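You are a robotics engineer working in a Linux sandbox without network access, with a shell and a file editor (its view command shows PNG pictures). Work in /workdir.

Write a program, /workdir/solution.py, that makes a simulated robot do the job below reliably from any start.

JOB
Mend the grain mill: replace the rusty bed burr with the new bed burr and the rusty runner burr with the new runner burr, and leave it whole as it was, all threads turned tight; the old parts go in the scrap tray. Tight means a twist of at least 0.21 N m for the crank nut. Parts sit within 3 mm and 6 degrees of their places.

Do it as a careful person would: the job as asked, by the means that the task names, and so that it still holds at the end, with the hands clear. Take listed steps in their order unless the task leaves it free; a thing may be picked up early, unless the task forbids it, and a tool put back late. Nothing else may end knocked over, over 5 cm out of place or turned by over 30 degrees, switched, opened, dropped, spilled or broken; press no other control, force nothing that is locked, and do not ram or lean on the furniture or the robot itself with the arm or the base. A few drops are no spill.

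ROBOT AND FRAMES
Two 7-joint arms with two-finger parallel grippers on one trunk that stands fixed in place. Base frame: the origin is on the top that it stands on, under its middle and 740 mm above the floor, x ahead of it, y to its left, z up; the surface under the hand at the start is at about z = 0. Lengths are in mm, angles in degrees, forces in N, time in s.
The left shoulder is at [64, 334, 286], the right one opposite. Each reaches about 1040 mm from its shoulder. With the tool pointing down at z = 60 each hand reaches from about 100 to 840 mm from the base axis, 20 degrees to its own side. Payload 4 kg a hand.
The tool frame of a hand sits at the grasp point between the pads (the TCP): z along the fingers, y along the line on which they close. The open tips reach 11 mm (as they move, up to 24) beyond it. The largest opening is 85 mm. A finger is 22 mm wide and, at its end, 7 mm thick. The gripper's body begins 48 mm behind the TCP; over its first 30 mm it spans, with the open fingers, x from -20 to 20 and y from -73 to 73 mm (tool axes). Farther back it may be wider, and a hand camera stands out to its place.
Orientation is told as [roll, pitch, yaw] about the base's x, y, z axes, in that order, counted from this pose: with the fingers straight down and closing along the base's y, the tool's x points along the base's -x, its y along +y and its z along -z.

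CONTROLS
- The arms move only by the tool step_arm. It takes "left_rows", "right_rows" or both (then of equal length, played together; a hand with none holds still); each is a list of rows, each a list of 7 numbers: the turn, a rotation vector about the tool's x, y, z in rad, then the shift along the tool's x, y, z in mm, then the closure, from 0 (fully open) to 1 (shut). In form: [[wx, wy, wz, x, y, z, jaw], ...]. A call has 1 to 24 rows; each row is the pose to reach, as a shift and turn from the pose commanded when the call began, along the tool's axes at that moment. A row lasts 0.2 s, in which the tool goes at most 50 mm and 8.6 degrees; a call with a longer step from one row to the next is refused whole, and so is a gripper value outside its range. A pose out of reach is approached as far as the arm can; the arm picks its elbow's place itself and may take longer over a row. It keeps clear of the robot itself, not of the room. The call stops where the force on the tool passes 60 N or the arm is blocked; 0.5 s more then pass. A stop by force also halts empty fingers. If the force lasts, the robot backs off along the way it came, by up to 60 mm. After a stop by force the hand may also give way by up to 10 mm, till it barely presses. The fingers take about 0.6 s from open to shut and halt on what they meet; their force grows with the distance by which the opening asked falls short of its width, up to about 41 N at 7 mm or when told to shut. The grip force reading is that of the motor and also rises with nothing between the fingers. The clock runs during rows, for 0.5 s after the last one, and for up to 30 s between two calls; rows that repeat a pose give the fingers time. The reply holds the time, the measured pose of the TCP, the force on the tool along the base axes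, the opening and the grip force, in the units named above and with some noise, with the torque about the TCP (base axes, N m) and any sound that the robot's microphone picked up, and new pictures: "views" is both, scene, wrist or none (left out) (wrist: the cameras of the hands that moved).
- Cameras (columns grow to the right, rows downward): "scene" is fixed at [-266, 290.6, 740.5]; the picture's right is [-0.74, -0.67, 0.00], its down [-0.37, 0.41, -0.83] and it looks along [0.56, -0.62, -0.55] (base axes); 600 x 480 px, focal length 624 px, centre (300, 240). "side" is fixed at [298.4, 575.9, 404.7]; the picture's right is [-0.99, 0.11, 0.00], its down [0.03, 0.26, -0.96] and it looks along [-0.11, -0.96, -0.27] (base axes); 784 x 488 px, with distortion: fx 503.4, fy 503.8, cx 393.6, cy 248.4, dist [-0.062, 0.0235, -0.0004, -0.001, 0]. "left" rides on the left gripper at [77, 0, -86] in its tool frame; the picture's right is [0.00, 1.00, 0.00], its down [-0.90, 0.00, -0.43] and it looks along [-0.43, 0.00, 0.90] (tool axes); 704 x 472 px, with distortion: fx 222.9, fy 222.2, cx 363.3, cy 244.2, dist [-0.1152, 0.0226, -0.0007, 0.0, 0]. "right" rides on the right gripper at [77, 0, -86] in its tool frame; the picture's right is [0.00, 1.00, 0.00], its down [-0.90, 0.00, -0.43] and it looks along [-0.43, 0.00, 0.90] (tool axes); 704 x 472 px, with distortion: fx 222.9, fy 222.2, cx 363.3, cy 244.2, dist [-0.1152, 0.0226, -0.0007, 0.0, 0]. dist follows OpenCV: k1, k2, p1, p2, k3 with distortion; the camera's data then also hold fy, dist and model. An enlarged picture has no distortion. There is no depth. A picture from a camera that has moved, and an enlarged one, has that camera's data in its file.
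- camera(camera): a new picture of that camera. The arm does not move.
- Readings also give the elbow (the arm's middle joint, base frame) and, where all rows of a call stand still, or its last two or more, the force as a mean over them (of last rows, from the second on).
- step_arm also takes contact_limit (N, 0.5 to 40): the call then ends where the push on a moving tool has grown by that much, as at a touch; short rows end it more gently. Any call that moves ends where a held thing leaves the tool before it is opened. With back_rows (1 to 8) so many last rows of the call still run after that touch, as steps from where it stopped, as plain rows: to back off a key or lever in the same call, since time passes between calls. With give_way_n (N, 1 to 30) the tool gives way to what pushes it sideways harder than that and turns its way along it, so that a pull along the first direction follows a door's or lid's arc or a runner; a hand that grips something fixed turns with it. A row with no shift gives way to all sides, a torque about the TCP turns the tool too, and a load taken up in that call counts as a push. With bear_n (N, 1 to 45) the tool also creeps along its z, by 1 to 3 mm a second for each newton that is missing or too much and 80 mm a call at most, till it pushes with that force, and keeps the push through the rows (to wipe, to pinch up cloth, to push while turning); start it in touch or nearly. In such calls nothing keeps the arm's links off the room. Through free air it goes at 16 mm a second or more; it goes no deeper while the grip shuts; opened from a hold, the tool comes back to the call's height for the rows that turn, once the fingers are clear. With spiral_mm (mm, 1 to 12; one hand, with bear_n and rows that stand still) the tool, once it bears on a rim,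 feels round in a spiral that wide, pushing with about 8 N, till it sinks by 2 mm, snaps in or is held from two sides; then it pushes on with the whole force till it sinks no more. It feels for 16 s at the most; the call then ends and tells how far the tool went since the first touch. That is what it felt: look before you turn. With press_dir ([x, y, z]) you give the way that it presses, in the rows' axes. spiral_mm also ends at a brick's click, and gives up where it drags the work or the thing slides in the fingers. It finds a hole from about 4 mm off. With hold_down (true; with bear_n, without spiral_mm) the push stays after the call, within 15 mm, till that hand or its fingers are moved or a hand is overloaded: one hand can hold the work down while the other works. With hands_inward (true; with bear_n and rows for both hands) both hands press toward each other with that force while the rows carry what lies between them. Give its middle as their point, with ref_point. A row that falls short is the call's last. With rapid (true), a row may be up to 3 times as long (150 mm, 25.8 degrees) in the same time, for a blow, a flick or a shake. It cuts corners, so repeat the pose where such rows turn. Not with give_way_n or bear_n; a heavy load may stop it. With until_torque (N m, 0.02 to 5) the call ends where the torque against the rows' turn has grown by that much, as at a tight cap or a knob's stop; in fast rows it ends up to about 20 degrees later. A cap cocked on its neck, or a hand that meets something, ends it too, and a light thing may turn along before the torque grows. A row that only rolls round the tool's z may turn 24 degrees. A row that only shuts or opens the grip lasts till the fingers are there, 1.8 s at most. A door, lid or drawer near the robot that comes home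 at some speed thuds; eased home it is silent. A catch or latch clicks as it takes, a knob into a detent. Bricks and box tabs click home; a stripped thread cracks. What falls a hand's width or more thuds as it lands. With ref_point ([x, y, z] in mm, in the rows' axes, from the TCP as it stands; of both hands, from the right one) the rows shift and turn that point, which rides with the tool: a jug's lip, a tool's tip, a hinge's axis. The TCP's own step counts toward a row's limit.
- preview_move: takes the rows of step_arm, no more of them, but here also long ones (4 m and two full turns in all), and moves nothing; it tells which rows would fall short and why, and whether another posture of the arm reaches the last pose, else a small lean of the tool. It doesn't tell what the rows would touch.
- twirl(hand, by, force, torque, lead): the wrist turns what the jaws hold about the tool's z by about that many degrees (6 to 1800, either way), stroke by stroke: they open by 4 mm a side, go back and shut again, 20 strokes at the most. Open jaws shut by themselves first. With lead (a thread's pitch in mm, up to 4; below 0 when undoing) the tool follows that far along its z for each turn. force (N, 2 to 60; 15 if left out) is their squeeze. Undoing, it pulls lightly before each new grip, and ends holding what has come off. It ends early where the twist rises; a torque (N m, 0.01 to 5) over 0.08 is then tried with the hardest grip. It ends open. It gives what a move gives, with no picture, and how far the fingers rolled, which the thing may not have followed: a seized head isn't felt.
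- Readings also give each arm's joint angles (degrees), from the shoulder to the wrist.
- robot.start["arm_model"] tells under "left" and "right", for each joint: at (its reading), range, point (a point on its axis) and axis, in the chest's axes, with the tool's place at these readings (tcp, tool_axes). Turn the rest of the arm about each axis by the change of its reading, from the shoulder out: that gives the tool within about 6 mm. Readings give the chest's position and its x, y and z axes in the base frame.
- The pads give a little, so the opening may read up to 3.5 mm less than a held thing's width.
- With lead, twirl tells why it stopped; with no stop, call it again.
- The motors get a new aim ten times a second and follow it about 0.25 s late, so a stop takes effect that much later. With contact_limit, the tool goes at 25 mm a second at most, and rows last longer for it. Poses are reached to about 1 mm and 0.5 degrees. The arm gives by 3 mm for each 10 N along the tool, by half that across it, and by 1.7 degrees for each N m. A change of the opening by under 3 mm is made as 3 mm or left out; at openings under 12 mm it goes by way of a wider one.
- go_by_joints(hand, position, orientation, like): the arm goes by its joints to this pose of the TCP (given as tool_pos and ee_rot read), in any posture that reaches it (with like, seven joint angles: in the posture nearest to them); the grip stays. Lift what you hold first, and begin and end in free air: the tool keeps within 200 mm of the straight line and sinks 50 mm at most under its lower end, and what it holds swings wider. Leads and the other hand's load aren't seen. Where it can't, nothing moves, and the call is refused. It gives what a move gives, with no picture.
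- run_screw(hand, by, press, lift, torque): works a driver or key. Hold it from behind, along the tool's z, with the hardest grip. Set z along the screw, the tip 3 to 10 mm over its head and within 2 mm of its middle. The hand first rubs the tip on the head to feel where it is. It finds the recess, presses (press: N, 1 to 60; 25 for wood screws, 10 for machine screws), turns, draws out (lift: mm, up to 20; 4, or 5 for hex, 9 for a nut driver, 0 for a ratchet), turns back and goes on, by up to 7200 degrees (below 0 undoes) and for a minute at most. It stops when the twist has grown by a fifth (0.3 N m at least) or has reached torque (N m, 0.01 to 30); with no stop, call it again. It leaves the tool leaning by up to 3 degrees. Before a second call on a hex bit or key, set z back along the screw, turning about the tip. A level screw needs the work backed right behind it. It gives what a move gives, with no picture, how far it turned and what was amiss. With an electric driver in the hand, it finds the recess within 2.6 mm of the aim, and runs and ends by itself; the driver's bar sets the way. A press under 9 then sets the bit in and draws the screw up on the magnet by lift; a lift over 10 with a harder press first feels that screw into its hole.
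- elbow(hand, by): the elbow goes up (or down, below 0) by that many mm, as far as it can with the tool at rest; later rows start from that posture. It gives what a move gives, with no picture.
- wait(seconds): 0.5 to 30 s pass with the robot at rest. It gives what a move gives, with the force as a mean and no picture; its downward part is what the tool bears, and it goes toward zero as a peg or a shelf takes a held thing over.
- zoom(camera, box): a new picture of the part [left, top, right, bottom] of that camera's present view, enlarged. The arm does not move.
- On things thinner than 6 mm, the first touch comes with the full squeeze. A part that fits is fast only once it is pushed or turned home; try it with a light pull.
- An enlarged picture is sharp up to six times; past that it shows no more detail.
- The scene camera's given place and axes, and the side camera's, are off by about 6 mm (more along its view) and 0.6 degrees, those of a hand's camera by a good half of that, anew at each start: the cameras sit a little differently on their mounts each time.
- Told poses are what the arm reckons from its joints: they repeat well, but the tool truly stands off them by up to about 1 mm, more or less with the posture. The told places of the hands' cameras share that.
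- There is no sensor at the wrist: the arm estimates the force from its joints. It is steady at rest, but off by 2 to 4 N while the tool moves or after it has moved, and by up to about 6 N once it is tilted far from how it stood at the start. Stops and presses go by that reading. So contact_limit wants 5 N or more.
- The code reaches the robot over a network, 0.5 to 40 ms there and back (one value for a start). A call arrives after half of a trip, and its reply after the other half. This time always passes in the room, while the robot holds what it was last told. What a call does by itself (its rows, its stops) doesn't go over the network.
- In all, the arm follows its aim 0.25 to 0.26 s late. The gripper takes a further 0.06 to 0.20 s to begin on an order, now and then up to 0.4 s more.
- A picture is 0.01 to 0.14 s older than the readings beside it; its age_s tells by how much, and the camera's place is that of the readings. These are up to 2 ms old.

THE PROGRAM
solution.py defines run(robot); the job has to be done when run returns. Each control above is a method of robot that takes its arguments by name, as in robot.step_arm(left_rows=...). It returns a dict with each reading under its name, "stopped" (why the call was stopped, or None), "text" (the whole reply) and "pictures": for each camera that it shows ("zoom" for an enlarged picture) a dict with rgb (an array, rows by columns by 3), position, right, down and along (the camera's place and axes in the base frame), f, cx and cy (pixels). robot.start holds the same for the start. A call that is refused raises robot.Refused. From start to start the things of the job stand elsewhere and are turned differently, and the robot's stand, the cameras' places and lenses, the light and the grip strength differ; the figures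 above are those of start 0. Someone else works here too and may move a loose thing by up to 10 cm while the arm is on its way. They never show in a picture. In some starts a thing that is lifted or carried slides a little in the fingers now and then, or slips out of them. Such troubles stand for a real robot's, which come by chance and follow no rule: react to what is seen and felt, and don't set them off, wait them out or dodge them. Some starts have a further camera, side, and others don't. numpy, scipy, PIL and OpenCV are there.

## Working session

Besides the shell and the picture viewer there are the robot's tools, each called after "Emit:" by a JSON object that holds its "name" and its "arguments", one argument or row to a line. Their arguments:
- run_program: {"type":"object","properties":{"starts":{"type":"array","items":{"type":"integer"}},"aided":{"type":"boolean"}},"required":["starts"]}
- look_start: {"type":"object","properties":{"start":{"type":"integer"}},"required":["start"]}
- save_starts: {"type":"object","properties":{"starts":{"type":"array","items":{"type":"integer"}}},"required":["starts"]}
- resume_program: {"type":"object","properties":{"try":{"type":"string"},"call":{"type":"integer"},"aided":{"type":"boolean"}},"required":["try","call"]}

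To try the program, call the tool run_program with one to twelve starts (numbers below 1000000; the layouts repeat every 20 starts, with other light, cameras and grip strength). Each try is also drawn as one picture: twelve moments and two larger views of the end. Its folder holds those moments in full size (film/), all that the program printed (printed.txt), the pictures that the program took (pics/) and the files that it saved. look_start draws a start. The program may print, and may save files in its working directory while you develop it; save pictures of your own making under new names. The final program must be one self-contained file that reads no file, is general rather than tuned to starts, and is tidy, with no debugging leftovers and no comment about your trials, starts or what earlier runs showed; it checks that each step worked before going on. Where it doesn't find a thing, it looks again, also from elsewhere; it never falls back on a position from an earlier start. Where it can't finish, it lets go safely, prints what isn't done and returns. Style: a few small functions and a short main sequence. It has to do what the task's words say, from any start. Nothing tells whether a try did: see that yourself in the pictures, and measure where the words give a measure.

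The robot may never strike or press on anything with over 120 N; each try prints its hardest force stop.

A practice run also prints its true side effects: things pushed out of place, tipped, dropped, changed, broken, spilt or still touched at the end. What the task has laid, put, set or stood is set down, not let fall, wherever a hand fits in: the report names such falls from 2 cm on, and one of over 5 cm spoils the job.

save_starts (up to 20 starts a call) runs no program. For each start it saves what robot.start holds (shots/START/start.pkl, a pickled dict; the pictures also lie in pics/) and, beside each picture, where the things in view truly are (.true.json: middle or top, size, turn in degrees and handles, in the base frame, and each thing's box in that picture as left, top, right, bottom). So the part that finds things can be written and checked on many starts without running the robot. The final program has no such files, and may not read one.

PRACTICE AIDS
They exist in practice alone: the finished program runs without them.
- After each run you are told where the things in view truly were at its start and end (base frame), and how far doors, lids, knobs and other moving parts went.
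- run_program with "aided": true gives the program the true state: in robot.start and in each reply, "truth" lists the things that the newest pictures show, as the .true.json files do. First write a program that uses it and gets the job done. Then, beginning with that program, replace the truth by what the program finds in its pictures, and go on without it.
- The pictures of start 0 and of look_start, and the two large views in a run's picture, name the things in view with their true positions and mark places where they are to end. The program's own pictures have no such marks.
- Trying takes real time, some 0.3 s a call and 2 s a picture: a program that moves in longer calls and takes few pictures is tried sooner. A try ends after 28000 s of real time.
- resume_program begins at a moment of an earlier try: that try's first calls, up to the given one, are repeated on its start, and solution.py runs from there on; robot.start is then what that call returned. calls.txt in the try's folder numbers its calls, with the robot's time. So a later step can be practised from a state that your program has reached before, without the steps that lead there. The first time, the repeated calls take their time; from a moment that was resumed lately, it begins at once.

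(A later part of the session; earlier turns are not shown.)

Emit:
{"name": "run_program", "arguments": {
  "starts": [140,141,144,145,147,148,149,152,153,155,157,159],
  "aided": true
}}

```text
start 140: the program ran to its end; ended at 200 s after 103 calls; force stops 0; side effects: none; picture: runs/017_start140/film.png
truly, at the start (base frame, mm): new bed burr middle [305.0, -182.0, 6.0], turned -132.0 degrees; new runner burr middle [311.0, -84.0, 34.0], turned -96.0 degrees; mill hopper middle [190.0, -180.0, 120.0], turned -90.0 degrees; mill crank middle [190.0, -221.0, 182.0], turned -90.0 degrees; crank nut middle [190.0, -180.0, 181.0], turned -90.0 degrees; rusty runner burr middle [190.0, -180.0, 138.0], turned -90.0 degrees; scrap tray top [230.0, -470.0, 4.0], turned -90.0 degrees; mill leaflet middle [475.0, -85.0, 133.0], turned -85.0 degrees; votive candle middle [320.0, 100.0, 20.0], turned 101.0 degrees
truly, at the end (base frame, mm): new bed burr middle [305.0, -182.0, 6.0], turned -132.0 degrees; new runner burr middle [311.0, -84.0, 34.0], turned -96.0 degrees; mill hopper middle [190.0, -179.0, 120.0], turned -90.0 degrees; mill crank middle [203.0, -385.0, 10.0], turned 122.0 degrees; crank nut middle [198.0, -3.0, 8.0], turned -44.0 degrees; rusty runner burr middle [190.0, -180.0, 138.0], turned -90.0 degrees; scrap tray top [230.0, -471.0, 4.0], turned -90.0 degrees; mill leaflet middle [475.0, -85.0, 133.0], turned -85.0 degrees
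ok take_off crank nut 182.8
the crank slipped in the fingers
Traceback (most recent call last):
  File "solution.py", line 1891, in run
    persist(bench, action, part); print("ok", action.__name__, part.name, bench.left.reading["t"])
    ~~~~~~~^^^^^^^^^^^^^^^^^^^^^
  File "solution.py", line 1742, in persist
    search(bench, *parts)
    ~~~~~~^^^^^^^^^^^^^^^
  File "solution.py", line 1814, in search
    try: _search(bench, part)
         ~~~~~~~^^^^^^^^^^^^^
  File "solution.py", line 1180, in search
    for enough, some in zip((0.43, 0.39, 0.35, 0.33, 0.32, 0.31, 0.3), rounds(bench, part)):
                        ~~~^^^^^^^^^^^^^^^^^^^^^^^^^^^^^^^^^^^^^^^^^^^^^^^^^^^^^^^^^^^^^^^^
  File "solution.py", line 1166, in rounds
    yield seat * (gap(part.pose, bench.mill) < 30)
          ~~~~~^~~~~~~~~~~~~~~~~~~~~~~~~~~~~~~~~~~
TypeError: can't multiply sequence by non-int of type 'numpy.bool'

start 141: the program ran to its end; ended at 181 s after 85 calls; force stops 0; side effects: none; picture: runs/017_start141/film.png
truly, at the start (base frame, mm): new bed burr middle [157.0, 74.0, 6.0], turned 161.0 degrees; new runner burr middle [339.0, 32.0, 34.0], turned 152.0 degrees; mill hopper middle [290.0, -130.0, 120.0], turned -90.0 degrees; mill crank middle [290.0, -171.0, 182.0], turned -90.0 degrees; crank nut middle [290.0, -130.0, 181.0], turned -90.0 degrees; rusty runner burr middle [290.0, -130.0, 138.0], turned -90.0 degrees; scrap tray top [330.0, -420.0, 4.0], turned -90.0 degrees; scrap tray middle [330.0, -420.0, 11.0], turned -90.0 degrees
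truly, at the end (base frame, mm): new bed burr middle [157.0, 74.0, 6.0], turned 161.0 degrees; new runner burr middle [339.0, 32.0, 34.0], turned 152.0 degrees; mill hopper middle [290.0, -130.0, 120.0], turned -90.0 degrees; mill crank middle [290.0, -172.0, 180.0], turned -90.0 degrees; crank nut middle [308.0, -271.0, 8.0], turned 9.0 degrees; rusty runner burr middle [290.0, -130.0, 138.0], turned -90.0 degrees; scrap tray top [330.0, -421.0, 4.0], turned -90.0 degrees; mill leaflet middle [593.0, -85.0, 133.0], turned -95.0 degrees
the crank nut slipped in the fingers
Traceback (most recent call last):
  File "solution.py", line 1891, in run
    persist(bench, action, part); print("ok", action.__name__, part.name, bench.left.reading["t"])
    ~~~~~~~^^^^^^^^^^^^^^^^^^^^^
  File "solution.py", line 1742, in persist
    search(bench, *parts)
    ~~~~~~^^^^^^^^^^^^^^^
  File "solution.py", line 1814, in search
    try: _search(bench, part)
         ~~~~~~~^^^^^^^^^^^^^
  File "solution.py", line 1180, in search
    for enough, some in zip((0.43, 0.39, 0.35, 0.33, 0.32, 0.31, 0.3), rounds(bench, part)):
                        ~~~^^^^^^^^^^^^^^^^^^^^^^^^^^^^^^^^^^^^^^^^^^^^^^^^^^^^^^^^^^^^^^^^
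  File "solution.py", line 1166, in rounds
    yield seat * (gap(part.pose, bench.mill) < 30)
          ~~~~~^~~~~~~~~~~~~~~~~~~~~~~~~~~~~~~~~~~
TypeError: can't multiply sequence by non-int of type 'numpy.bool'

start 144: the program ran to its end; ended at 210 s after 103 calls; force stops 0; side effects: none; picture: runs/017_start144/film.png
truly, at the start (base frame, mm): new bed burr middle [9.0, -130.0, 6.0], turned 57.0 degrees; new runner burr middle [237.0, 37.0, 34.0], turned 92.0 degrees; mill hopper middle [190.0, -130.0, 120.0], turned -90.0 degrees; mill crank middle [190.0, -171.0, 182.0], turned -90.0 degrees; crank nut middle [190.0, -130.0, 181.0], turned -90.0 degrees; rusty runner burr middle [190.0, -130.0, 138.0], turned -90.0 degrees; scrap tray top [230.0, -420.0, 4.0], turned -90.0 degrees; mill leaflet middle [469.0, -257.0, 133.0], turned -88.0 degrees; votive candle middle [320.0, 150.0, 20.0], turned 101.0 degrees
truly, at the end (base frame, mm): new bed burr middle [9.0, -130.0, 6.0], turned 57.0 degrees; new runner burr middle [237.0, 37.0, 34.0], turned 92.0 degrees; mill hopper middle [190.0, -130.0, 120.0], turned -90.0 degrees; mill crank middle [213.0, -4.0, 20.0], turned -10.0 degrees; crank nut middle [350.0, 46.0, 8.0], turned -84.0 degrees; rusty runner burr middle [190.0, -130.0, 138.0], turned -89.0 degrees; scrap tray top [230.0, -420.0, 4.0], turned -90.0 degrees; votive candle middle [320.0, 150.0, 20.0], turned 101.0 degrees; mill leaflet middle [469.0, -257.0, 133.0], turned -88.0 degrees; stoneware mug middle [320.0, 330.0, 46.0], turned 166.0 degrees
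ok take_off crank nut 190.3
the crank slipped in the fingers
Traceback (most recent call last):
  File "solution.py", line 1891, in run
    persist(bench, action, part); print("ok", action.__name__, part.name, bench.left.reading["t"])
    ~~~~~~~^^^^^^^^^^^^^^^^^^^^^
  File "solution.py", line 1742, in persist
    search(bench, *parts)
    ~~~~~~^^^^^^^^^^^^^^^
  File "solution.py", line 1814, in search
    try: _search(bench, part)
         ~~~~~~~^^^^^^^^^^^^^
  File "solution.py", line 1180, in search
    for enough, some in zip((0.43, 0.39, 0.35, 0.33, 0.32, 0.31, 0.3), rounds(bench, part)):
                        ~~~^^^^^^^^^^^^^^^^^^^^^^^^^^^^^^^^^^^^^^^^^^^^^^^^^^^^^^^^^^^^^^^^
  File "solution.py", line 1166, in rounds
    yield seat * (gap(part.pose, bench.mill) < 30)
          ~~~~~^~~~~~~~~~~~~~~~~~~~~~~~~~~~~~~~~~~
TypeError: can't multiply sequence by non-int of type 'numpy.bool'

start 145: the program ran to its end; ended at 257 s after 143 calls; force stops 0; side effects: mill runner old was dropped, not set down; picture: runs/017_start145/film.png
truly, at the start (base frame, mm): new bed burr middle [214.0, -25.0, 6.0], turned -20.0 degrees; new runner burr middle [33.0, -121.0, 34.0], turned 72.0 degrees; mill hopper middle [190.0, -180.0, 120.0], turned -90.0 degrees; mill crank middle [190.0, -221.0, 182.0], turned -90.0 degrees; crank nut middle [190.0, -180.0, 181.0], turned -90.0 degrees; rusty runner burr middle [190.0, -180.0, 138.0], turned -90.0 degrees; scrap tray top [230.0, -470.0, 4.0], turned -90.0 degrees; mill leaflet middle [479.0, -185.0, 133.0], turned -92.0 degrees; scrap tray middle [230.0, -470.0, 11.0], turned -90.0 degrees; votive candle middle [320.0, 100.0, 20.0], turned 101.0 degrees
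truly, at the end (base frame, mm): new bed burr middle [214.0, -25.0, 6.0], turned -20.0 degrees; new runner burr middle [33.0, -121.0, 34.0], turned 72.0 degrees; mill hopper middle [199.0, 69.0, 39.0], turned -21.0 degrees; mill crank middle [451.0, 145.0, 20.0], turned 40.0 degrees; crank nut middle [300.0, -31.0, 8.0], turned -85.0 degrees; rusty bed burr middle [190.0, -180.0, 98.0], turned -90.0 degrees; rusty runner burr middle [227.0, -490.0, 38.0], turned 158.0 degrees; scrap tray top [228.0, -472.0, 4.0], turned -89.0 degrees; scrap tray middle [228.0, -472.0, 11.0], turned -89.0 degrees; mill leaflet middle [479.0, -185.0, 133.0], turned -92.0 degrees
ok take_off crank nut 183.8
ok take_off crank 209.4
ok take_off hopper 235.6
the rusty runner burr slipped in the fingers
Traceback (most recent call last):
  File "solution.py", line 1891, in run
    persist(bench, action, part); print("ok", action.__name__, part.name, bench.left.reading["t"])
    ~~~~~~~^^^^^^^^^^^^^^^^^^^^^
  File "solution.py", line 1742, in persist
    search(bench, *parts)
    ~~~~~~^^^^^^^^^^^^^^^
  File "solution.py", line 1814, in search
    try: _search(bench, part)
         ~~~~~~~^^^^^^^^^^^^^
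  File "solution.py", line 1180, in search
    for enough, some in zip((0.43, 0.39, 0.35, 0.33, 0.32, 0.31, 0.3), rounds(bench, part)):
                        ~~~^^^^^^^^^^^^^^^^^^^^^^^^^^^^^^^^^^^^^^^^^^^^^^^^^^^^^^^^^^^^^^^^
  File "solution.py", line 1166, in rounds
    yield seat * (gap(part.pose, bench.mill) < 30)
          ~~~~~^~~~~~~~~~~~~~~~~~~~~~~~~~~~~~~~~~~
TypeError: can't multiply sequence by non-int of type 'numpy.bool'

start 147: the program ran to its end; ended at 393 s after 222 calls; force stops 0; side effects: none; picture: runs/017_start147/film.png
truly, at the start (base frame, mm): new bed burr middle [209.0, 154.0, 6.0], turned -74.0 degrees; new runner burr middle [363.0, -14.0, 34.0], turned -140.0 degrees; mill hopper middle [240.0, -130.0, 120.0], turned -90.0 degrees; mill crank middle [240.0, -171.0, 182.0], turned -90.0 degrees; crank nut middle [240.0, -130.0, 181.0], turned -90.0 degrees; rusty runner burr middle [240.0, -130.0, 138.0], turned -90.0 degrees; scrap tray top [280.0, -420.0, 4.0], turned -90.0 degrees; mill leaflet middle [564.0, -152.0, 133.0], turned -90.0 degrees
truly, at the end (base frame, mm): new bed burr middle [240.0, -130.0, 98.0], turned -89.0 degrees; new runner burr middle [240.0, -130.0, 138.0], turned -83.0 degrees; mill hopper middle [99.0, -131.0, 39.0], turned -61.0 degrees; mill crank middle [199.0, 18.0, 20.0], turned -141.0 degrees; crank nut middle [300.0, 44.0, 8.0], turned -119.0 degrees; rusty bed burr middle [281.0, -381.0, 10.0], turned -150.0 degrees; rusty runner burr middle [281.0, -453.0, 38.0], turned -89.0 degrees; scrap tray top [280.0, -420.0, 4.0], turned -90.0 degrees; mill leaflet middle [564.0, -152.0, 133.0], turned -90.0 degrees; votive candle middle [370.0, 150.0, 20.0], turned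 101.0 degrees; scrap tray middle [280.0, -420.0, 11.0], turned -90.0 degrees
ok take_off crank nut 176.9
ok take_off crank 201.6
ok take_off hopper 229.7
ok scrap rusty runner burr 258.4
ok scrap rusty bed burr 291.2
ok mount new bed burr 355.4
the new runner burr slipped in the fingers
Traceback (most recent call last):
  File "solution.py", line 1891, in run
    persist(bench, action, part); print("ok", action.__name__, part.name, bench.left.reading["t"])
    ~~~~~~~^^^^^^^^^^^^^^^^^^^^^
  File "solution.py", line 1742, in persist
    search(bench, *parts)
    ~~~~~~^^^^^^^^^^^^^^^
  File "solution.py", line 1814, in search
    try: _search(bench, part)
         ~~~~~~~^^^^^^^^^^^^^
  File "solution.py", line 1180, in search
    for enough, some in zip((0.43, 0.39, 0.35, 0.33, 0.32, 0.31, 0.3), rounds(bench, part)):
                        ~~~^^^^^^^^^^^^^^^^^^^^^^^^^^^^^^^^^^^^^^^^^^^^^^^^^^^^^^^^^^^^^^^^
  File "solution.py", line 1166, in rounds
    yield seat * (gap(part.pose, bench.mill) < 30)
          ~~~~~^~~~~~~~~~~~~~~~~~~~~~~~~~~~~~~~~~~
TypeError: can't multiply sequence by non-int of type 'numpy.bool'

start 148: the program ran to its end; ended at 195 s after 105 calls; force stops 0; side effects: none; picture: runs/017_start148/film.png
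truly, at the start (base frame, mm): new bed burr middle [69.0, 142.0, 6.0], turned 174.0 degrees; new runner burr middle [262.0, 114.0, 34.0], turned 20.0 degrees; mill hopper middle [140.0, -30.0, 120.0], turned -90.0 degrees; mill crank middle [140.0, -71.0, 182.0], turned -90.0 degrees; crank nut middle [140.0, -30.0, 181.0], turned -90.0 degrees; rusty runner burr middle [140.0, -30.0, 138.0], turned -90.0 degrees; scrap tray top [180.0, -320.0, 4.0], turned -90.0 degrees; mill leaflet middle [425.0, -139.0, 133.0], turned -88.0 degrees; scrap tray middle [180.0, -320.0, 11.0], turned -90.0 degrees
truly, at the end (base frame, mm): new bed burr middle [69.0, 142.0, 6.0], turned 174.0 degrees; new runner burr middle [262.0, 114.0, 34.0], turned 20.0 degrees; mill hopper middle [140.0, -30.0, 120.0], turned -90.0 degrees; mill crank middle [288.0, -35.0, 20.0], turned -40.0 degrees; crank nut middle [375.0, 170.0, 8.0], turned -5.0 degrees; rusty runner burr middle [140.0, -30.0, 138.0], turned -90.0 degrees; scrap tray top [180.0, -320.0, 4.0], turned -90.0 degrees; mill leaflet middle [431.0, -140.0, 133.0], turned -89.0 degrees; votive candle middle [270.0, 250.0, 20.0], turned 101.0 degrees
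ok take_off crank nut 175.7
the crank slipped in the fingers
Traceback (most recent call last):
  File "solution.py", line 1891, in run
    persist(bench, action, part); print("ok", action.__name__, part.name, bench.left.reading["t"])
    ~~~~~~~^^^^^^^^^^^^^^^^^^^^^
  File "solution.py", line 1742, in persist
    search(bench, *parts)
    ~~~~~~^^^^^^^^^^^^^^^
  File "solution.py", line 1814, in search
    try: _search(bench, part)
         ~~~~~~~^^^^^^^^^^^^^
  File "solution.py", line 1180, in search
    for enough, some in zip((0.43, 0.39, 0.35, 0.33, 0.32, 0.31, 0.3), rounds(bench, part)):
                        ~~~^^^^^^^^^^^^^^^^^^^^^^^^^^^^^^^^^^^^^^^^^^^^^^^^^^^^^^^^^^^^^^^^
  File "solution.py", line 1166, in rounds
    yield seat * (gap(part.pose, bench.mill) < 30)
          ~~~~~^~~~~~~~~~~~~~~~~~~~~~~~~~~~~~~~~~~
TypeError: can't multiply sequence by non-int of type 'numpy.bool'

start 149: the program ran to its end; ended at 67 s after 32 calls; force stops 0; side effects: none; picture: runs/017_start149/film.png
truly, at the start (base frame, mm): new bed burr middle [156.0, 249.0, 6.0], turned 57.0 degrees; new runner burr middle [292.0, 77.0, 34.0], turned 176.0 degrees; mill hopper middle [240.0, -80.0, 120.0], turned -90.0 degrees; mill crank middle [240.0, -121.0, 182.0], turned -90.0 degrees; crank nut middle [240.0, -80.0, 181.0], turned -90.0 degrees; rusty runner burr middle [240.0, -80.0, 138.0], turned -90.0 degrees; scrap tray top [280.0, -370.0, 4.0], turned -90.0 degrees; mill leaflet middle [462.0, -72.0, 133.0], turned -90.0 degrees; votive candle middle [370.0, 200.0, 20.0], turned 101.0 degrees
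truly, at the end (base frame, mm): new bed burr middle [187.0, 197.0, 6.0], turned 60.0 degrees; new runner burr middle [292.0, 77.0, 34.0], turned 176.0 degrees; mill hopper middle [240.0, -80.0, 120.0], turned -90.0 degrees; mill crank middle [240.0, -121.0, 182.0], turned -90.0 degrees; crank nut middle [240.0, -80.0, 181.0], turned -90.0 degrees; rusty runner burr middle [240.0, -80.0, 138.0], turned -90.0 degrees; scrap tray top [280.0, -370.0, 4.0], turned -90.0 degrees; votive candle middle [370.0, 200.0, 20.0], turned 101.0 degrees; stoneware mug middle [370.0, 380.0, 46.0], turned 166.0 degrees; mill leaflet middle [462.0, -72.0, 133.0], turned -90.0 degrees
the new bed burr had to be pushed clear
Traceback (most recent call last):
  File "solution.py", line 1891, in run
    persist(bench, action, part); print("ok", action.__name__, part.name, bench.left.reading["t"])
    ~~~~~~~^^^^^^^^^^^^^^^^^^^^^
  File "solution.py", line 1742, in persist
    search(bench, *parts)
    ~~~~~~^^^^^^^^^^^^^^^
  File "solution.py", line 1814, in search
    try: _search(bench, part)
         ~~~~~~~^^^^^^^^^^^^^
  File "solution.py", line 1180, in search
    for enough, some in zip((0.43, 0.39, 0.35, 0.33, 0.32, 0.31, 0.3), rounds(bench, part)):
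                        ~~~^^^^^^^^^^^^^^^^^^^^^^^^^^^^^^^^^^^^^^^^^^^^^^^^^^^^^^^^^^^^^^^^
  File "solution.py", line 1166, in rounds
    yield seat * (gap(part.pose, bench.mill) < 30)
          ~~~~~^~~~~~~~~~~~~~~~~~~~~~~~~~~~~~~~~~~
TypeError: can't multiply sequence by non-int of type 'numpy.bool'

start 152: the program ran to its end; ended at 234 s after 122 calls; force stops 0; side effects: none; picture: runs/017_start152/film.png
truly, at the start (base frame, mm): new bed burr middle [154.0, 90.0, 6.0], turned 110.0 degrees; new runner burr middle [373.0, 27.0, 34.0], turned 127.0 degrees; mill hopper middle [290.0, -130.0, 120.0], turned -90.0 degrees; mill crank middle [290.0, -171.0, 182.0], turned -90.0 degrees; crank nut middle [290.0, -130.0, 181.0], turned -90.0 degrees; rusty runner burr middle [290.0, -130.0, 138.0], turned -90.0 degrees; scrap tray top [330.0, -420.0, 4.0], turned -90.0 degrees; mill leaflet middle [557.0, -136.0, 133.0], turned -82.0 degrees; votive candle middle [420.0, 150.0, 20.0], turned 101.0 degrees; scrap tray middle [330.0, -420.0, 11.0], turned -90.0 degrees
truly, at the end (base frame, mm): new bed burr middle [154.0, 90.0, 6.0], turned 110.0 degrees; new runner burr middle [373.0, 27.0, 34.0], turned 127.0 degrees; mill hopper middle [-27.0, 184.0, 37.0], turned 17.0 degrees; mill crank middle [275.0, 47.0, 20.0], turned 20.0 degrees; crank nut middle [124.0, -129.0, 8.0], turned 167.0 degrees; rusty bed burr middle [290.0, -130.0, 98.0], turned -90.0 degrees; rusty runner burr middle [290.0, -130.0, 138.0], turned -90.0 degrees; scrap tray top [330.0, -420.0, 4.0], turned -90.0 degrees; votive candle middle [420.0, 150.0, 20.0], turned 101.0 degrees
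ok take_off crank nut 185.1
ok take_off crank 214.2
the hopper slipped in the fingers
Traceback (most recent call last):
  File "solution.py", line 1891, in run
    persist(bench, action, part); print("ok", action.__name__, part.name, bench.left.reading["t"])
    ~~~~~~~^^^^^^^^^^^^^^^^^^^^^
  File "solution.py", line 1742, in persist
    search(bench, *parts)
    ~~~~~~^^^^^^^^^^^^^^^
  File "solution.py", line 1814, in search
    try: _search(bench, part)
         ~~~~~~~^^^^^^^^^^^^^
  File "solution.py", line 1180, in search
    for enough, some in zip((0.43, 0.39, 0.35, 0.33, 0.32, 0.31, 0.3), rounds(bench, part)):
                        ~~~^^^^^^^^^^^^^^^^^^^^^^^^^^^^^^^^^^^^^^^^^^^^^^^^^^^^^^^^^^^^^^^^
  File "solution.py", line 1166, in rounds
    yield seat * (gap(part.pose, bench.mill) < 30)
          ~~~~~^~~~~~~~~~~~~~~~~~~~~~~~~~~~~~~~~~~
TypeError: can't multiply sequence by non-int of type 'numpy.bool'

start 153: the program ran to its end; ended at 221 s after 115 calls; force stops 0; side effects: none; picture: runs/017_start153/film.png
truly, at the start (base frame, mm): new bed burr middle [106.0, 87.0, 6.0], turned -92.0 degrees; new runner burr middle [274.0, 69.0, 34.0], turned -26.0 degrees; mill hopper middle [190.0, -80.0, 120.0], turned -90.0 degrees; mill crank middle [190.0, -121.0, 182.0], turned -90.0 degrees; crank nut middle [190.0, -80.0, 181.0], turned -90.0 degrees; rusty runner burr middle [190.0, -80.0, 138.0], turned -90.0 degrees; scrap tray top [230.0, -370.0, 4.0], turned -90.0 degrees; mill leaflet middle [505.0, 44.0, 133.0], turned -88.0 degrees; scrap tray middle [230.0, -370.0, 11.0], turned -90.0 degrees
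truly, at the end (base frame, mm): new bed burr middle [106.0, 87.0, 6.0], turned -92.0 degrees; new runner burr middle [274.0, 69.0, 34.0], turned -26.0 degrees; mill hopper middle [190.0, -80.0, 120.0], turned -90.0 degrees; mill crank middle [497.0, 392.0, 20.0], turned 58.0 degrees; crank nut middle [324.0, -180.0, 8.0], turned -123.0 degrees; rusty runner burr middle [190.0, -80.0, 138.0], turned -90.0 degrees; scrap tray top [230.0, -370.0, 4.0], turned -90.0 degrees; stoneware mug middle [320.0, 380.0, 46.0], turned 166.0 degrees; votive candle middle [320.0, 200.0, 20.0], turned 101.0 degrees; mill leaflet middle [505.0, 44.0, 133.0], turned -88.0 degrees
ok take_off crank nut 173.1
ok take_off crank 206.4
the crank had to be pushed clear
Traceback (most recent call last):
  File "solution.py", line 1891, in run
    persist(bench, action, part); print("ok", action.__name__, part.name, bench.left.reading["t"])
    ~~~~~~~^^^^^^^^^^^^^^^^^^^^^
  File "solution.py", line 1742, in persist
    search(bench, *parts)
    ~~~~~~^^^^^^^^^^^^^^^
  File "solution.py", line 1814, in search
    try: _search(bench, part)
         ~~~~~~~^^^^^^^^^^^^^
  File "solution.py", line 1180, in search
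    for enough, some in zip((0.43, 0.39, 0.35, 0.33, 0.32, 0.31, 0.3), rounds(bench, part)):
                        ~~~^^^^^^^^^^^^^^^^^^^^^^^^^^^^^^^^^^^^^^^^^^^^^^^^^^^^^^^^^^^^^^^^
  File "solution.py", line 1166, in rounds
    yield seat * (gap(part.pose, bench.mill) < 30)
          ~~~~~^~~~~~~~~~~~~~~~~~~~~~~~~~~~~~~~~~~
TypeError: can't multiply sequence by non-int of type 'numpy.bool'

start 155: the program ran to its end; ended at 333 s after 183 calls; force stops 0; side effects: none; picture: runs/017_start155/film.png
truly, at the start (base frame, mm): new bed burr middle [238.0, 116.0, 6.0], turned 53.0 degrees; new runner burr middle [157.0, 26.0, 34.0], turned -99.0 degrees; mill hopper middle [240.0, -130.0, 120.0], turned -90.0 degrees; mill crank middle [240.0, -171.0, 182.0], turned -90.0 degrees; crank nut middle [240.0, -130.0, 181.0], turned -90.0 degrees; rusty runner burr middle [240.0, -130.0, 138.0], turned -90.0 degrees; scrap tray top [280.0, -420.0, 4.0], turned -90.0 degrees; mill leaflet middle [481.0, -212.0, 133.0], turned -86.0 degrees; scrap tray middle [280.0, -420.0, 11.0], turned -90.0 degrees
truly, at the end (base frame, mm): new bed burr middle [267.0, 117.0, 6.0], turned 58.0 degrees; new runner burr middle [157.0, 26.0, 34.0], turned -99.0 degrees; mill hopper middle [99.0, -131.0, 39.0], turned -61.0 degrees; mill crank middle [501.0, 120.0, 20.0], turned 20.0 degrees; crank nut middle [300.0, 45.0, 8.0], turned -121.0 degrees; rusty bed burr middle [282.0, -380.0, 10.0], turned -149.0 degrees; rusty runner burr middle [283.0, -450.0, 38.0], turned -89.0 degrees; scrap tray top [280.0, -420.0, 4.0], turned -90.0 degrees; votive candle middle [370.0, 150.0, 20.0], turned 101.0 degrees; stoneware mug middle [370.0, 330.0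, 46.0], turned 166.0 degrees; mill leaflet middle [481.0, -212.0, 133.0], turned -86.0 degrees
ok take_off crank nut 187.1
ok take_off crank 215.7
ok take_off hopper 242.8
ok scrap rusty runner burr 274.2
ok scrap rusty bed burr 305.8
the new bed burr slipped in the fingers
Traceback (most recent call last):
  File "solution.py", line 1891, in run
    persist(bench, action, part); print("ok", action.__name__, part.name, bench.left.reading["t"])
    ~~~~~~~^^^^^^^^^^^^^^^^^^^^^
  File "solution.py", line 1742, in persist
    search(bench, *parts)
    ~~~~~~^^^^^^^^^^^^^^^
  File "solution.py", line 1814, in search
    try: _search(bench, part)
         ~~~~~~~^^^^^^^^^^^^^
  File "solution.py", line 1180, in search
    for enough, some in zip((0.43, 0.39, 0.35, 0.33, 0.32, 0.31, 0.3), rounds(bench, part)):
                        ~~~^^^^^^^^^^^^^^^^^^^^^^^^^^^^^^^^^^^^^^^^^^^^^^^^^^^^^^^^^^^^^^^^
  File "solution.py", line 1166, in rounds
    yield seat * (gap(part.pose, bench.mill) < 30)
          ~~~~~^~~~~~~~~~~~~~~~~~~~~~~~~~~~~~~~~~~
TypeError: can't multiply sequence by non-int of type 'numpy.bool'

start 157: the program ran to its end; ended at 205 s after 107 calls; force stops 0; side effects: none; picture: runs/017_start157/film.png
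truly, at the start (base frame, mm): new bed burr middle [207.0, 81.0, 6.0], turned -47.0 degrees; new runner burr middle [103.0, -22.0, 34.0], turned 38.0 degrees; mill hopper middle [240.0, -130.0, 120.0], turned -90.0 degrees; mill crank middle [240.0, -171.0, 182.0], turned -90.0 degrees; crank nut middle [240.0, -130.0, 181.0], turned -90.0 degrees; rusty runner burr middle [240.0, -130.0, 138.0], turned -90.0 degrees; scrap tray top [280.0, -420.0, 4.0], turned -90.0 degrees; mill leaflet middle [525.0, -231.0, 133.0], turned -94.0 degrees; scrap tray middle [280.0, -420.0, 11.0], turned -90.0 degrees
truly, at the end (base frame, mm): new bed burr middle [207.0, 81.0, 6.0], turned -47.0 degrees; new runner burr middle [103.0, -22.0, 34.0], turned 38.0 degrees; mill hopper middle [240.0, -130.0, 120.0], turned -90.0 degrees; mill crank middle [423.0, -138.0, 20.0], turned 81.0 degrees; crank nut middle [300.0, 45.0, 8.0], turned -79.0 degrees; rusty runner burr middle [240.0, -130.0, 138.0], turned -89.0 degrees; scrap tray top [280.0, -420.0, 4.0], turned -90.0 degrees; mill leaflet middle [527.0, -232.0, 133.0], turned -95.0 degrees; votive candle middle [370.0, 150.0, 20.0], turned 101.0 degrees
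ok take_off crank nut 186.7
the crank slipped in the fingers
Traceback (most recent call last):
  File "solution.py", line 1891, in run
    persist(bench, action, part); print("ok", action.__name__, part.name, bench.left.reading["t"])
    ~~~~~~~^^^^^^^^^^^^^^^^^^^^^
  File "solution.py", line 1742, in persist
    search(bench, *parts)
    ~~~~~~^^^^^^^^^^^^^^^
  File "solution.py", line 1814, in search
    try: _search(bench, part)
         ~~~~~~~^^^^^^^^^^^^^
  File "solution.py", line 1180, in search
    for enough, some in zip((0.43, 0.39, 0.35, 0.33, 0.32, 0.31, 0.3), rounds(bench, part)):
                        ~~~^^^^^^^^^^^^^^^^^^^^^^^^^^^^^^^^^^^^^^^^^^^^^^^^^^^^^^^^^^^^^^^^
  File "solution.py", line 1166, in rounds
    yield seat * (gap(part.pose, bench.mill) < 30)
          ~~~~~^~~~~~~~~~~~~~~~~~~~~~~~~~~~~~~~~~~
TypeError: can't multiply sequence by non-int of type 'numpy.bool'

start 159: the program ran to its end; ended at 179 s after 87 calls; force stops 0; side effects: none; picture: runs/017_start159/film.png
truly, at the start (base frame, mm): new bed burr middle [282.0, 278.0, 6.0], turned -164.0 degrees; new runner burr middle [215.0, 111.0, 34.0], turned 46.0 degrees; mill hopper middle [340.0, -30.0, 120.0], turned -90.0 degrees; mill crank middle [340.0, -71.0, 182.0], turned -90.0 degrees; crank nut middle [340.0, -30.0, 181.0], turned -90.0 degrees; rusty runner burr middle [340.0, -30.0, 138.0], turned -90.0 degrees; scrap tray top [380.0, -320.0, 4.0], turned -90.0 degrees; mill leaflet middle [605.0, -64.0, 133.0], turned -98.0 degrees; scrap tray middle [380.0, -320.0, 11.0], turned -90.0 degrees
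truly, at the end (base frame, mm): new bed burr middle [282.0, 278.0, 6.0], turned -164.0 degrees; new runner burr middle [215.0, 111.0, 34.0], turned 46.0 degrees; mill hopper middle [340.0, -30.0, 120.0], turned -90.0 degrees; mill crank middle [340.0, -71.0, 182.0], turned -90.0 degrees; crank nut middle [290.0, -553.0, 15.0], turned -56.0 degrees; rusty runner burr middle [340.0, -30.0, 138.0], turned -90.0 degrees; scrap tray top [380.0, -320.0, 4.0], turned -90.0 degrees; mill leaflet middle [605.0, -64.0, 133.0], turned -98.0 degrees; scrap tray middle [380.0, -320.0, 11.0], turned -90.0 degrees
the crank nut slipped in the fingers
Traceback (most recent call last):
  File "solution.py", line 1891, in run
    persist(bench, action, part); print("ok", action.__name__, part.name, bench.left.reading["t"])
    ~~~~~~~^^^^^^^^^^^^^^^^^^^^^
  File "solution.py", line 1742, in persist
    search(bench, *parts)
    ~~~~~~^^^^^^^^^^^^^^^
  File "solution.py", line 1814, in search
    try: _search(bench, part)
         ~~~~~~~^^^^^^^^^^^^^
  File "solution.py", line 1180, in search
    for enough, some in zip((0.43, 0.39, 0.35, 0.33, 0.32, 0.31, 0.3), rounds(bench, part)):
                        ~~~^^^^^^^^^^^^^^^^^^^^^^^^^^^^^^^^^^^^^^^^^^^^^^^^^^^^^^^^^^^^^^^^
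  File "solution.py", line 1166, in rounds
    yield seat * (gap(part.pose, bench.mill) < 30)
          ~~~~~^~~~~~~~~~~~~~~~~~~~~~~~~~~~~~~~~~~
TypeError: can't multiply sequence by non-int of type 'numpy.bool'
```

```bash
cd /workdir; cat src/f_bench.py
```

```text
# ---------------------------------------------------------------- the bench

@dataclass
class Bench:
    """What is known of the table and the things on it."""
    left: Arm
    right: Arm
    nut: Part = field(default_factory=crank_nut)
    crank: Part = field(default_factory=mill_crank)
    hopper: Part = field(default_factory=mill_hopper)
    old_runner: Part = field(default_factory=lambda: runner_burr("rusty runner burr", "rust"))
    old_bed: Part = field(default_factory=lambda: bed_burr("rusty bed burr", "rust"))
    new_runner: Part = field(default_factory=lambda: runner_burr("new runner burr", "steel"))
    new_bed: Part = field(default_factory=lambda: bed_burr("new bed burr", "steel"))
    mill: np.ndarray = None
    tray: np.ndarray = None
    bare: np.ndarray = None                         # map of where the table is known to be free
    others: list = field(default_factory=list)      # obstacles that the job has no use for

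    @property
    def parts(self):
        return [self.nut, self.crank, self.hopper, self.old_runner, self.old_bed, self.new_runner, self.new_bed]

    @property
    def table(self):
        """Map of how far the table reaches from the mill that is bolted to it."""
        return (GRID_X < self.mill[0, 3] + 440) & (abs(GRID_Y - self.mill[1, 3]) < 590)

    def seat(self, part):
        return pose(self.mill[:3, 3] + part.seat_z * UP, part.yaw)

    def on_spindle(self, where):
        return gap(where, self.mill) < 6 and lean_of(where) < 7

    def central(self, poses):
        """Less for places far from the mill, from which a part might roll off the table."""
        return np.interp([gap(where, self.mill) for where in poses], [300, 600], [1, 0.35])[:, None]

    def fixtures(self):
        return placed(np.eye(4), TRUNK_SOLIDS) + self.others

    def obstacles(self, but=None):
        found = self.fixtures() + placed(self.mill, MILL_SOLIDS)
        found += placed(self.tray, TRAY_SOLIDS) if self.tray is not None else []
        known = [part for part in self.parts if part.pose is not None and not part.missing and part is not but]
        return found + [solid for part in known for solid in bounds(part)]

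    def comfort(self, arm, part, width, tools, floor=0.0):
        """How well each tool pose suits taking or leaving a part that rests at this height; 0 if it does not."""
        balls, result = hand_balls(width + 16), np.zeros(len(tools))
        radii = balls[:, 3] + 17 * (balls[:, 3] > 40)   # fittings stand out from the wrist
        lowest = (tools[:, 2, :3] @ balls[:, :3].T + tools[:, 2, 3:] - radii).min(1) - floor
        fine = np.flatnonzero((lowest > 0.3) & (abs(tools[:, 2, 1]) < 0.42))
        reach = np.minimum(arm.reach(tools[fine]), arm.reach(pose(110 * UP) @ tools[fine]))
        fine, reach = fine[reach > 3], reach[reach > 3]
        solids = [solid for solid in self.obstacles(part) if solid[5] > floor + 1]
        room = in_batches(partial(clearance, balls=balls, obstacles=solids), tools[fine])
        margin = np.min([reach, room, 25 * lowest[fine] - 5], 0)
        result[fine] = (margin > 3) * (np.minimum(margin, 25) + np.minimum(room, 60) / 20 + reach / 30 - 8 * tools[fine, 2, 2])
        return result


def load_balls(arm, tools):
    """The hand and what it holds as balls, for a way through these tool poses."""
    if not arm.part:
        return hand_balls(arm.opening)
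    load = arm.part.balls(arm.hold)
    if max(lean_of(tool @ arm.hold) for tool in tools) > 20:
        load[:, 4] = load[:, 3]
    return np.vstack([hand_balls(arm.width), load])


def detours(arm, target):
    """Lists of poses to go by, with their costs: up, across and down, with the hand leaning or set upright."""
    ends = []
    for end in (arm.polar(arm.tool), arm.polar(target)):
        raised = [(lift, end + [0, 0, lift, 0, 0, 0]) for lift in (0, 20, 50, 90, 140, 200, 270)]
        upright = [(lift + 60, [top, top * [1, 1, 1, 1, 0, 0]]) for lift, top in raised[2::2] if np.hypot(*end[4:]) > 5]
        ends.append([(lift, [top]) for lift, top in raised] + upright)
    for (up, first), (down, last) in product(*ends):
        halfway = (first[-1] + last[-1]) / 2
        for cost, via in ((0, []), (30, [halfway * [1, 0.8, 1, 1, 1, 1]]), (250, [(-55 * arm.sign, 400, 300, halfway[3])])):
            yield up + cost + down, first + via + last[::-1]


def routes(bench, arm, target):
    """Ways to a pose, each with its room and its margin of reach; best first."""
    start, obstacles, found = arm.tool, [], []
    top = shifted(start, 270 * UP)[None]
    for solid in bench.obstacles(arm.part):
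        overlap = max(4 - clearance(top, load_balls(arm, top), [solid])[0], 0)    # that rising would not end
        obstacles.append((*solid[:4], solid[4] - overlap, *solid[5:]))
    if gap(start, target) > 80 or start[:3, 2] @ target[:3, 2] < 0.9:
        obstacles.append((0, 0, 999, 999, 0, 70, 0))    # keep above low things that were not noticed
    for cost, detour in sorted(detours(arm, target), key=lambda way: way[0]):
        corners = [arm.from_polar(*corner) for corner in detour]
        poses = np.array(arm.path([corners[0], *corners], 20.0))
        room = min(clearance(poses, load_balls(arm, corners), obstacles).min(), 20)
        reach = np.clip(arm.reach(poses).min(), -24, 3)
        corners = [corner for corner in corners if min(abs(corner - end).max() for end in (start, target)) > 0.01]
        found.append((room + reach / 2 - cost / 100, corners, room, reach))
        if room == 20 and reach == 3:
            break
    return [route[1:] for route in sorted(found, key=lambda route: -route[0])]


def travel(bench, arm, target):
    if arm.reading["t"] > TIME_LIMIT:
        raise Hopeless("the time is up")
    ways = routes(bench, arm, target)[:20:4]
    corners = next((corners for corners, room, reach in ways
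                    if room > 14 and reach == 3 and not arm.refused or room > 0 and arm.can_follow(*corners, target)), ways[0][0])
    LOG("travel room %.0f reach %.0f via" % next(w[1:] for w in ways if w[0] is corners), [round(c[2, 3]) for c in corners])  # DEV
    arm.parked = False
    if arm.move(*corners, target, stride=30.0 if arm.part else 40.0):
        arm.straighten()
        arm.refused.append(target)
        raise Failed(f"the {arm.side} arm was held up on its way")
    if abs(np.sin(np.radians(arm.read("joint angles")[1:3])).prod()) > 0.4:
        arm.call("elbow", hand=arm.side, by=250)


def can_reach(bench, arm, tool):
    """Whether the arm can come down to a tool pose."""
    above = shifted(tool, 90 * UP)
    corners, room, _ = routes(bench, arm, above)[0]
    if room > 0 and arm.can_follow(*corners, above, tool):
        return True
    arm.refused.append(tool)
    return False


def best_in_reach(bench, arm, scores, *tools):
    """Index of the best score whose tool poses the arm can get to, or None."""
    for _ in range(25):
        worth = scores * np.prod([arm.trust(some) for some in tools], 0)
        at = np.unravel_index(worth.argmax(), worth.shape)
        if worth[at] < 2:
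            break
        LOG("try %.1f" % worth[at], *[np.round(arm.polar(some[at])) for some in tools])  # DEV
        if all(can_reach(bench, arm, some[at]) for some in tools):
            return at
    return None


def hover(bench, arm, point, unlike=()):
    """Bring the camera to where it sees a point, from another side than in those views; tells whether it can."""
    ahead, balls, obstacles = bearing(point - arm.shoulder), hand_balls(85), bench.obstacles()
    tools = np.array([pose(point * [1, 1, 0], ahead + turn) @ tool_pose([-back, side, z], 0, tilt)
                      for z in (250, 320, 400) for back, tilt in ((40, 0), (130, 20), (-60, 0), (220, 35))
                      for turn in (0, -45, 45, -85, 85) for side in (0, -140, 140)])
    rays = carried(tools, balls[:1, :3])[:, 0] - point
    rays /= np.linalg.norm(rays, axis=1, keepdims=True)
    lines = point + rays[:, None] * np.arange(65, 200, 15)[:, None]
    hidden = ((beside(lines, obstacles) < 10) & (lines[..., 2:] < np.array(obstacles)[:, 5])).any((1, 2))
    news = [np.linalg.norm(rays - (view.position - point) / np.linalg.norm(view.position - point), axis=1) for view in unlike]
    room = np.minimum(clearance(tools, balls, obstacles), arm.reach(tools))
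    worth = np.minimum(room, 20) + 15 * ~hidden + 20 * np.min([np.full(len(tools), 0.6), *news], 0) - np.arange(len(tools)) / 30
    at = best_in_reach(bench, arm, (room > 8) * worth, tools)
    if at is not None:
        arm.opening = 85.0
        travel(bench, arm, tools[at])
    return at is not None


def park(bench, arm):
    if not arm.parked:
        travel(bench, arm, arm.from_polar(*PARKING[arm.side]))
        arm.unfold(*PARKING[arm.side])
        arm.parked = True


# ---------------------------------------------------------------- the first look round

PARKING = {"left": (45, 300, 450), "right": (-95, 300, 450)}
LOOKOUTS = [(-45, 280, 420), (0, 330, 400), (-70, 480, 400), (-35, 480, 400)]


def find(arm, views, name, marks, yaws, enough):
    """Where a thing stands; looks again from elsewhere till it shows."""
    for lookout in (None, *LOOKOUTS[1:]):
        if lookout:
            arm.straighten()
            arm.unfold(*lookout)
            views.append(arm.look())
        score, where = match(views, marks, yaws, agree=2)
        LOG(name, "%.2f" % score, P(where))  # DEV
        if score > enough:
            return where
    raise Failed(f"the {name} was not found")


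def calibrate(bench, views):
    """Look at the spindle's tip from several sides to learn both its place and the camera's error."""
    arm, tip, seen = bench.left, pose(bench.mill[:3, 3] + TIP_Z * UP), []
    outline, ahead = np.vstack([TIP, circle(4.3, 0), circle(14.3, 0)]), bearing(tip[:3, 3] - arm.shoulder)
    for turn, tilt, back, z in ((0, 0, 40, 330), (75, 0, 0, 250), (45, 30, 0, 270), (0, 0, 70, 250), (-75, 0, 0, 250)):
        travel(bench, arm, tool_pose(bench.mill[:3, 3] - back * unit(ahead + turn) + z * UP, ahead + turn, tilt))
        views.append(arm.look())
        view = arm.zoom(tip[None, :3, 3], 32)
        score, found = fit(view, outline, tip, 16)
        if score > 0.25:
            tip = fit(view, TIP, found, 1)[1]
            seen.append((view, view.project(tip[:3, 3])))
        LOG("cal %.2f" % score, P(tip))  # DEV
    if len(seen) < 4:
        raise Failed("the crank nut was not found on the mill")

    def misses(x):
        off = [(View(view.picture, x[:6]).project(x[6:]) - pixel) / view.scale(x[6:]) for view, pixel in seen]
        return np.concatenate([np.ravel(off) / 0.25, x[:3] / 3.5, x[3:6] / 0.35, [(x[8] - TIP_Z) / 0.7]])
    solved = least_squares(misses, np.r_[np.zeros(6), tip[:3, 3]], loss="soft_l1").x
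    LOG("calib", np.round(solved, 2), np.round(misses(solved)[:-7] * .25, 2))  # DEV
    arm.mount, bench.mill[:2, 3] = solved[:6], solved[6:8]


def note_mill(bench, views):
    """Note how the mill and its crank are turned, to put all back that way."""
    yaws = np.arange(-180, 180, 1.0)
    bars = np.array([[bench.mill[:3, 3] + r * unit(yaw) + 169 * UP for r in range(40, 70, 3)] for yaw in yaws])
    dark = sum(view.shows("black", bars).mean(1) for view in views)
    crank_yaw = bearing(sum(unit(yaw) for yaw in yaws[dark > 0.9 * dark.max()]))
    plates = [fit(views[0], box(*size, PLATE_Z, count=20), bench.mill, 2, 12) for size in ((120, 128), (128, 120))]
    bench.mill = pose(bench.mill[:3, 3], yaw_of(max(plates, key=lambda plate: plate[0])[1]))
    LOG("crank yaw %.1f plate %.1f" % (crank_yaw, yaw_of(bench.mill)), [round(p[0], 2) for p in plates])  # DEV
    for part in bench.parts:
        part.yaw = yaw_of(bench.mill) if part in (bench.old_bed, bench.new_bed) else crank_yaw
        if part not in (bench.new_bed, bench.new_runner):
            part.pose = bench.seat(part)


def find_new_burrs(bench, views):
    """The two steel discs, told apart by a close look at one."""
    first = match(views, DISC_MARKS, agree=3)
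    second = match(views, DISC_MARKS, allowed=~around(first[1], 50), agree=3)
    LOG("discs %.2f %.2f" % (first[0], second[0]), P(first[1]), P(second[1]))  # DEV
    burrs = [bench.new_bed, bench.new_runner]
    hover(bench, bench.left, first[1][:3, 3])
    views.append(bench.left.look())
    fits = [sight(bench.left, burr, first[1], 12) for burr in burrs]
    if fits[1][0] > fits[0][0]:
        burrs.reverse(), fits.reverse()
    burrs[0].pose, burrs[0].missing = fits[0][1], fits[0][0] < GOOD_FIT
    burrs[1].pose, burrs[1].missing = second[1], second[0] < 0.6


def note_table(bench, views):
    """Find the tray, the leaflet, the new burrs and whatever else stands on the table."""
    bench.tray = find(bench.left, views, "scrap tray", TRAY_MARKS, range(0, 180, 10), 0.7)
    score, leaflet = match(views, LEAFLET_MARKS, range(-30, 31, 3), agree=2)
    LOG("leaflet %.2f" % score, P(leaflet))  # DEV
    bench.others = placed(leaflet, LEAFLET_SOLIDS) if score > 0.5 else []
    find_new_burrs(bench, views)
    solid = [np.max([cv2.blur(view.plane("table", z), (3, 3)) for view in views], 0) < 0.6 for z in (0, 25, 50, 75)]
    known = bench.obstacles() + placed(bench.tray, TRAY_INSIDE)
    unknown = solid[0] & solid[1] & (beside(GRID, known).min(2) > 12)
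    count, labels = cv2.connectedComponents(cv2.morphologyEx(unknown.astype(np.uint8), cv2.MORPH_OPEN, np.ones((7, 7))))
    for blob in (labels == k for k in range(1, count)):
        middle, radius = cv2.minEnclosingCircle(GRID[blob][:, :2].astype(np.float32))
        if radius < 90 and solid[0][around(pose([*middle, 0]), radius + 25) & ~blob].mean() < 0.35:
            bench.others.append((*middle, 0, 0, radius, 25 * sum(level[blob].mean() > 0.3 for level in solid) + 10, 0))
            LOG("other", np.round(bench.others[-1]))  # DEV
    own = [around(part.pose, 45) for part in (bench.new_bed, bench.new_runner) if not part.missing]
    bench.bare = np.any([~solid[0], *own], 0) & bench.table
    SAVE("bare.png", bench.bare)  # DEV


def survey(bench):
    views = [arm.view(arm.lens) for arm in (bench.right, bench.left)]
    bench.right.unfold(*PARKING["right"])
    bench.right.parked = True
    bench.left.unfold(*LOOKOUTS[0])
    views.append(bench.left.look())
    bench.mill = find(bench.left, views, "mill", MILL_MARKS, range(-45, 45, 9), 0.55)
    calibrate(bench, views)
    views[1:] = [View(view.picture, bench.left.mount) for view in views[1:]]
    note_mill(bench, views[-5:])
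    note_table(bench, views)
```

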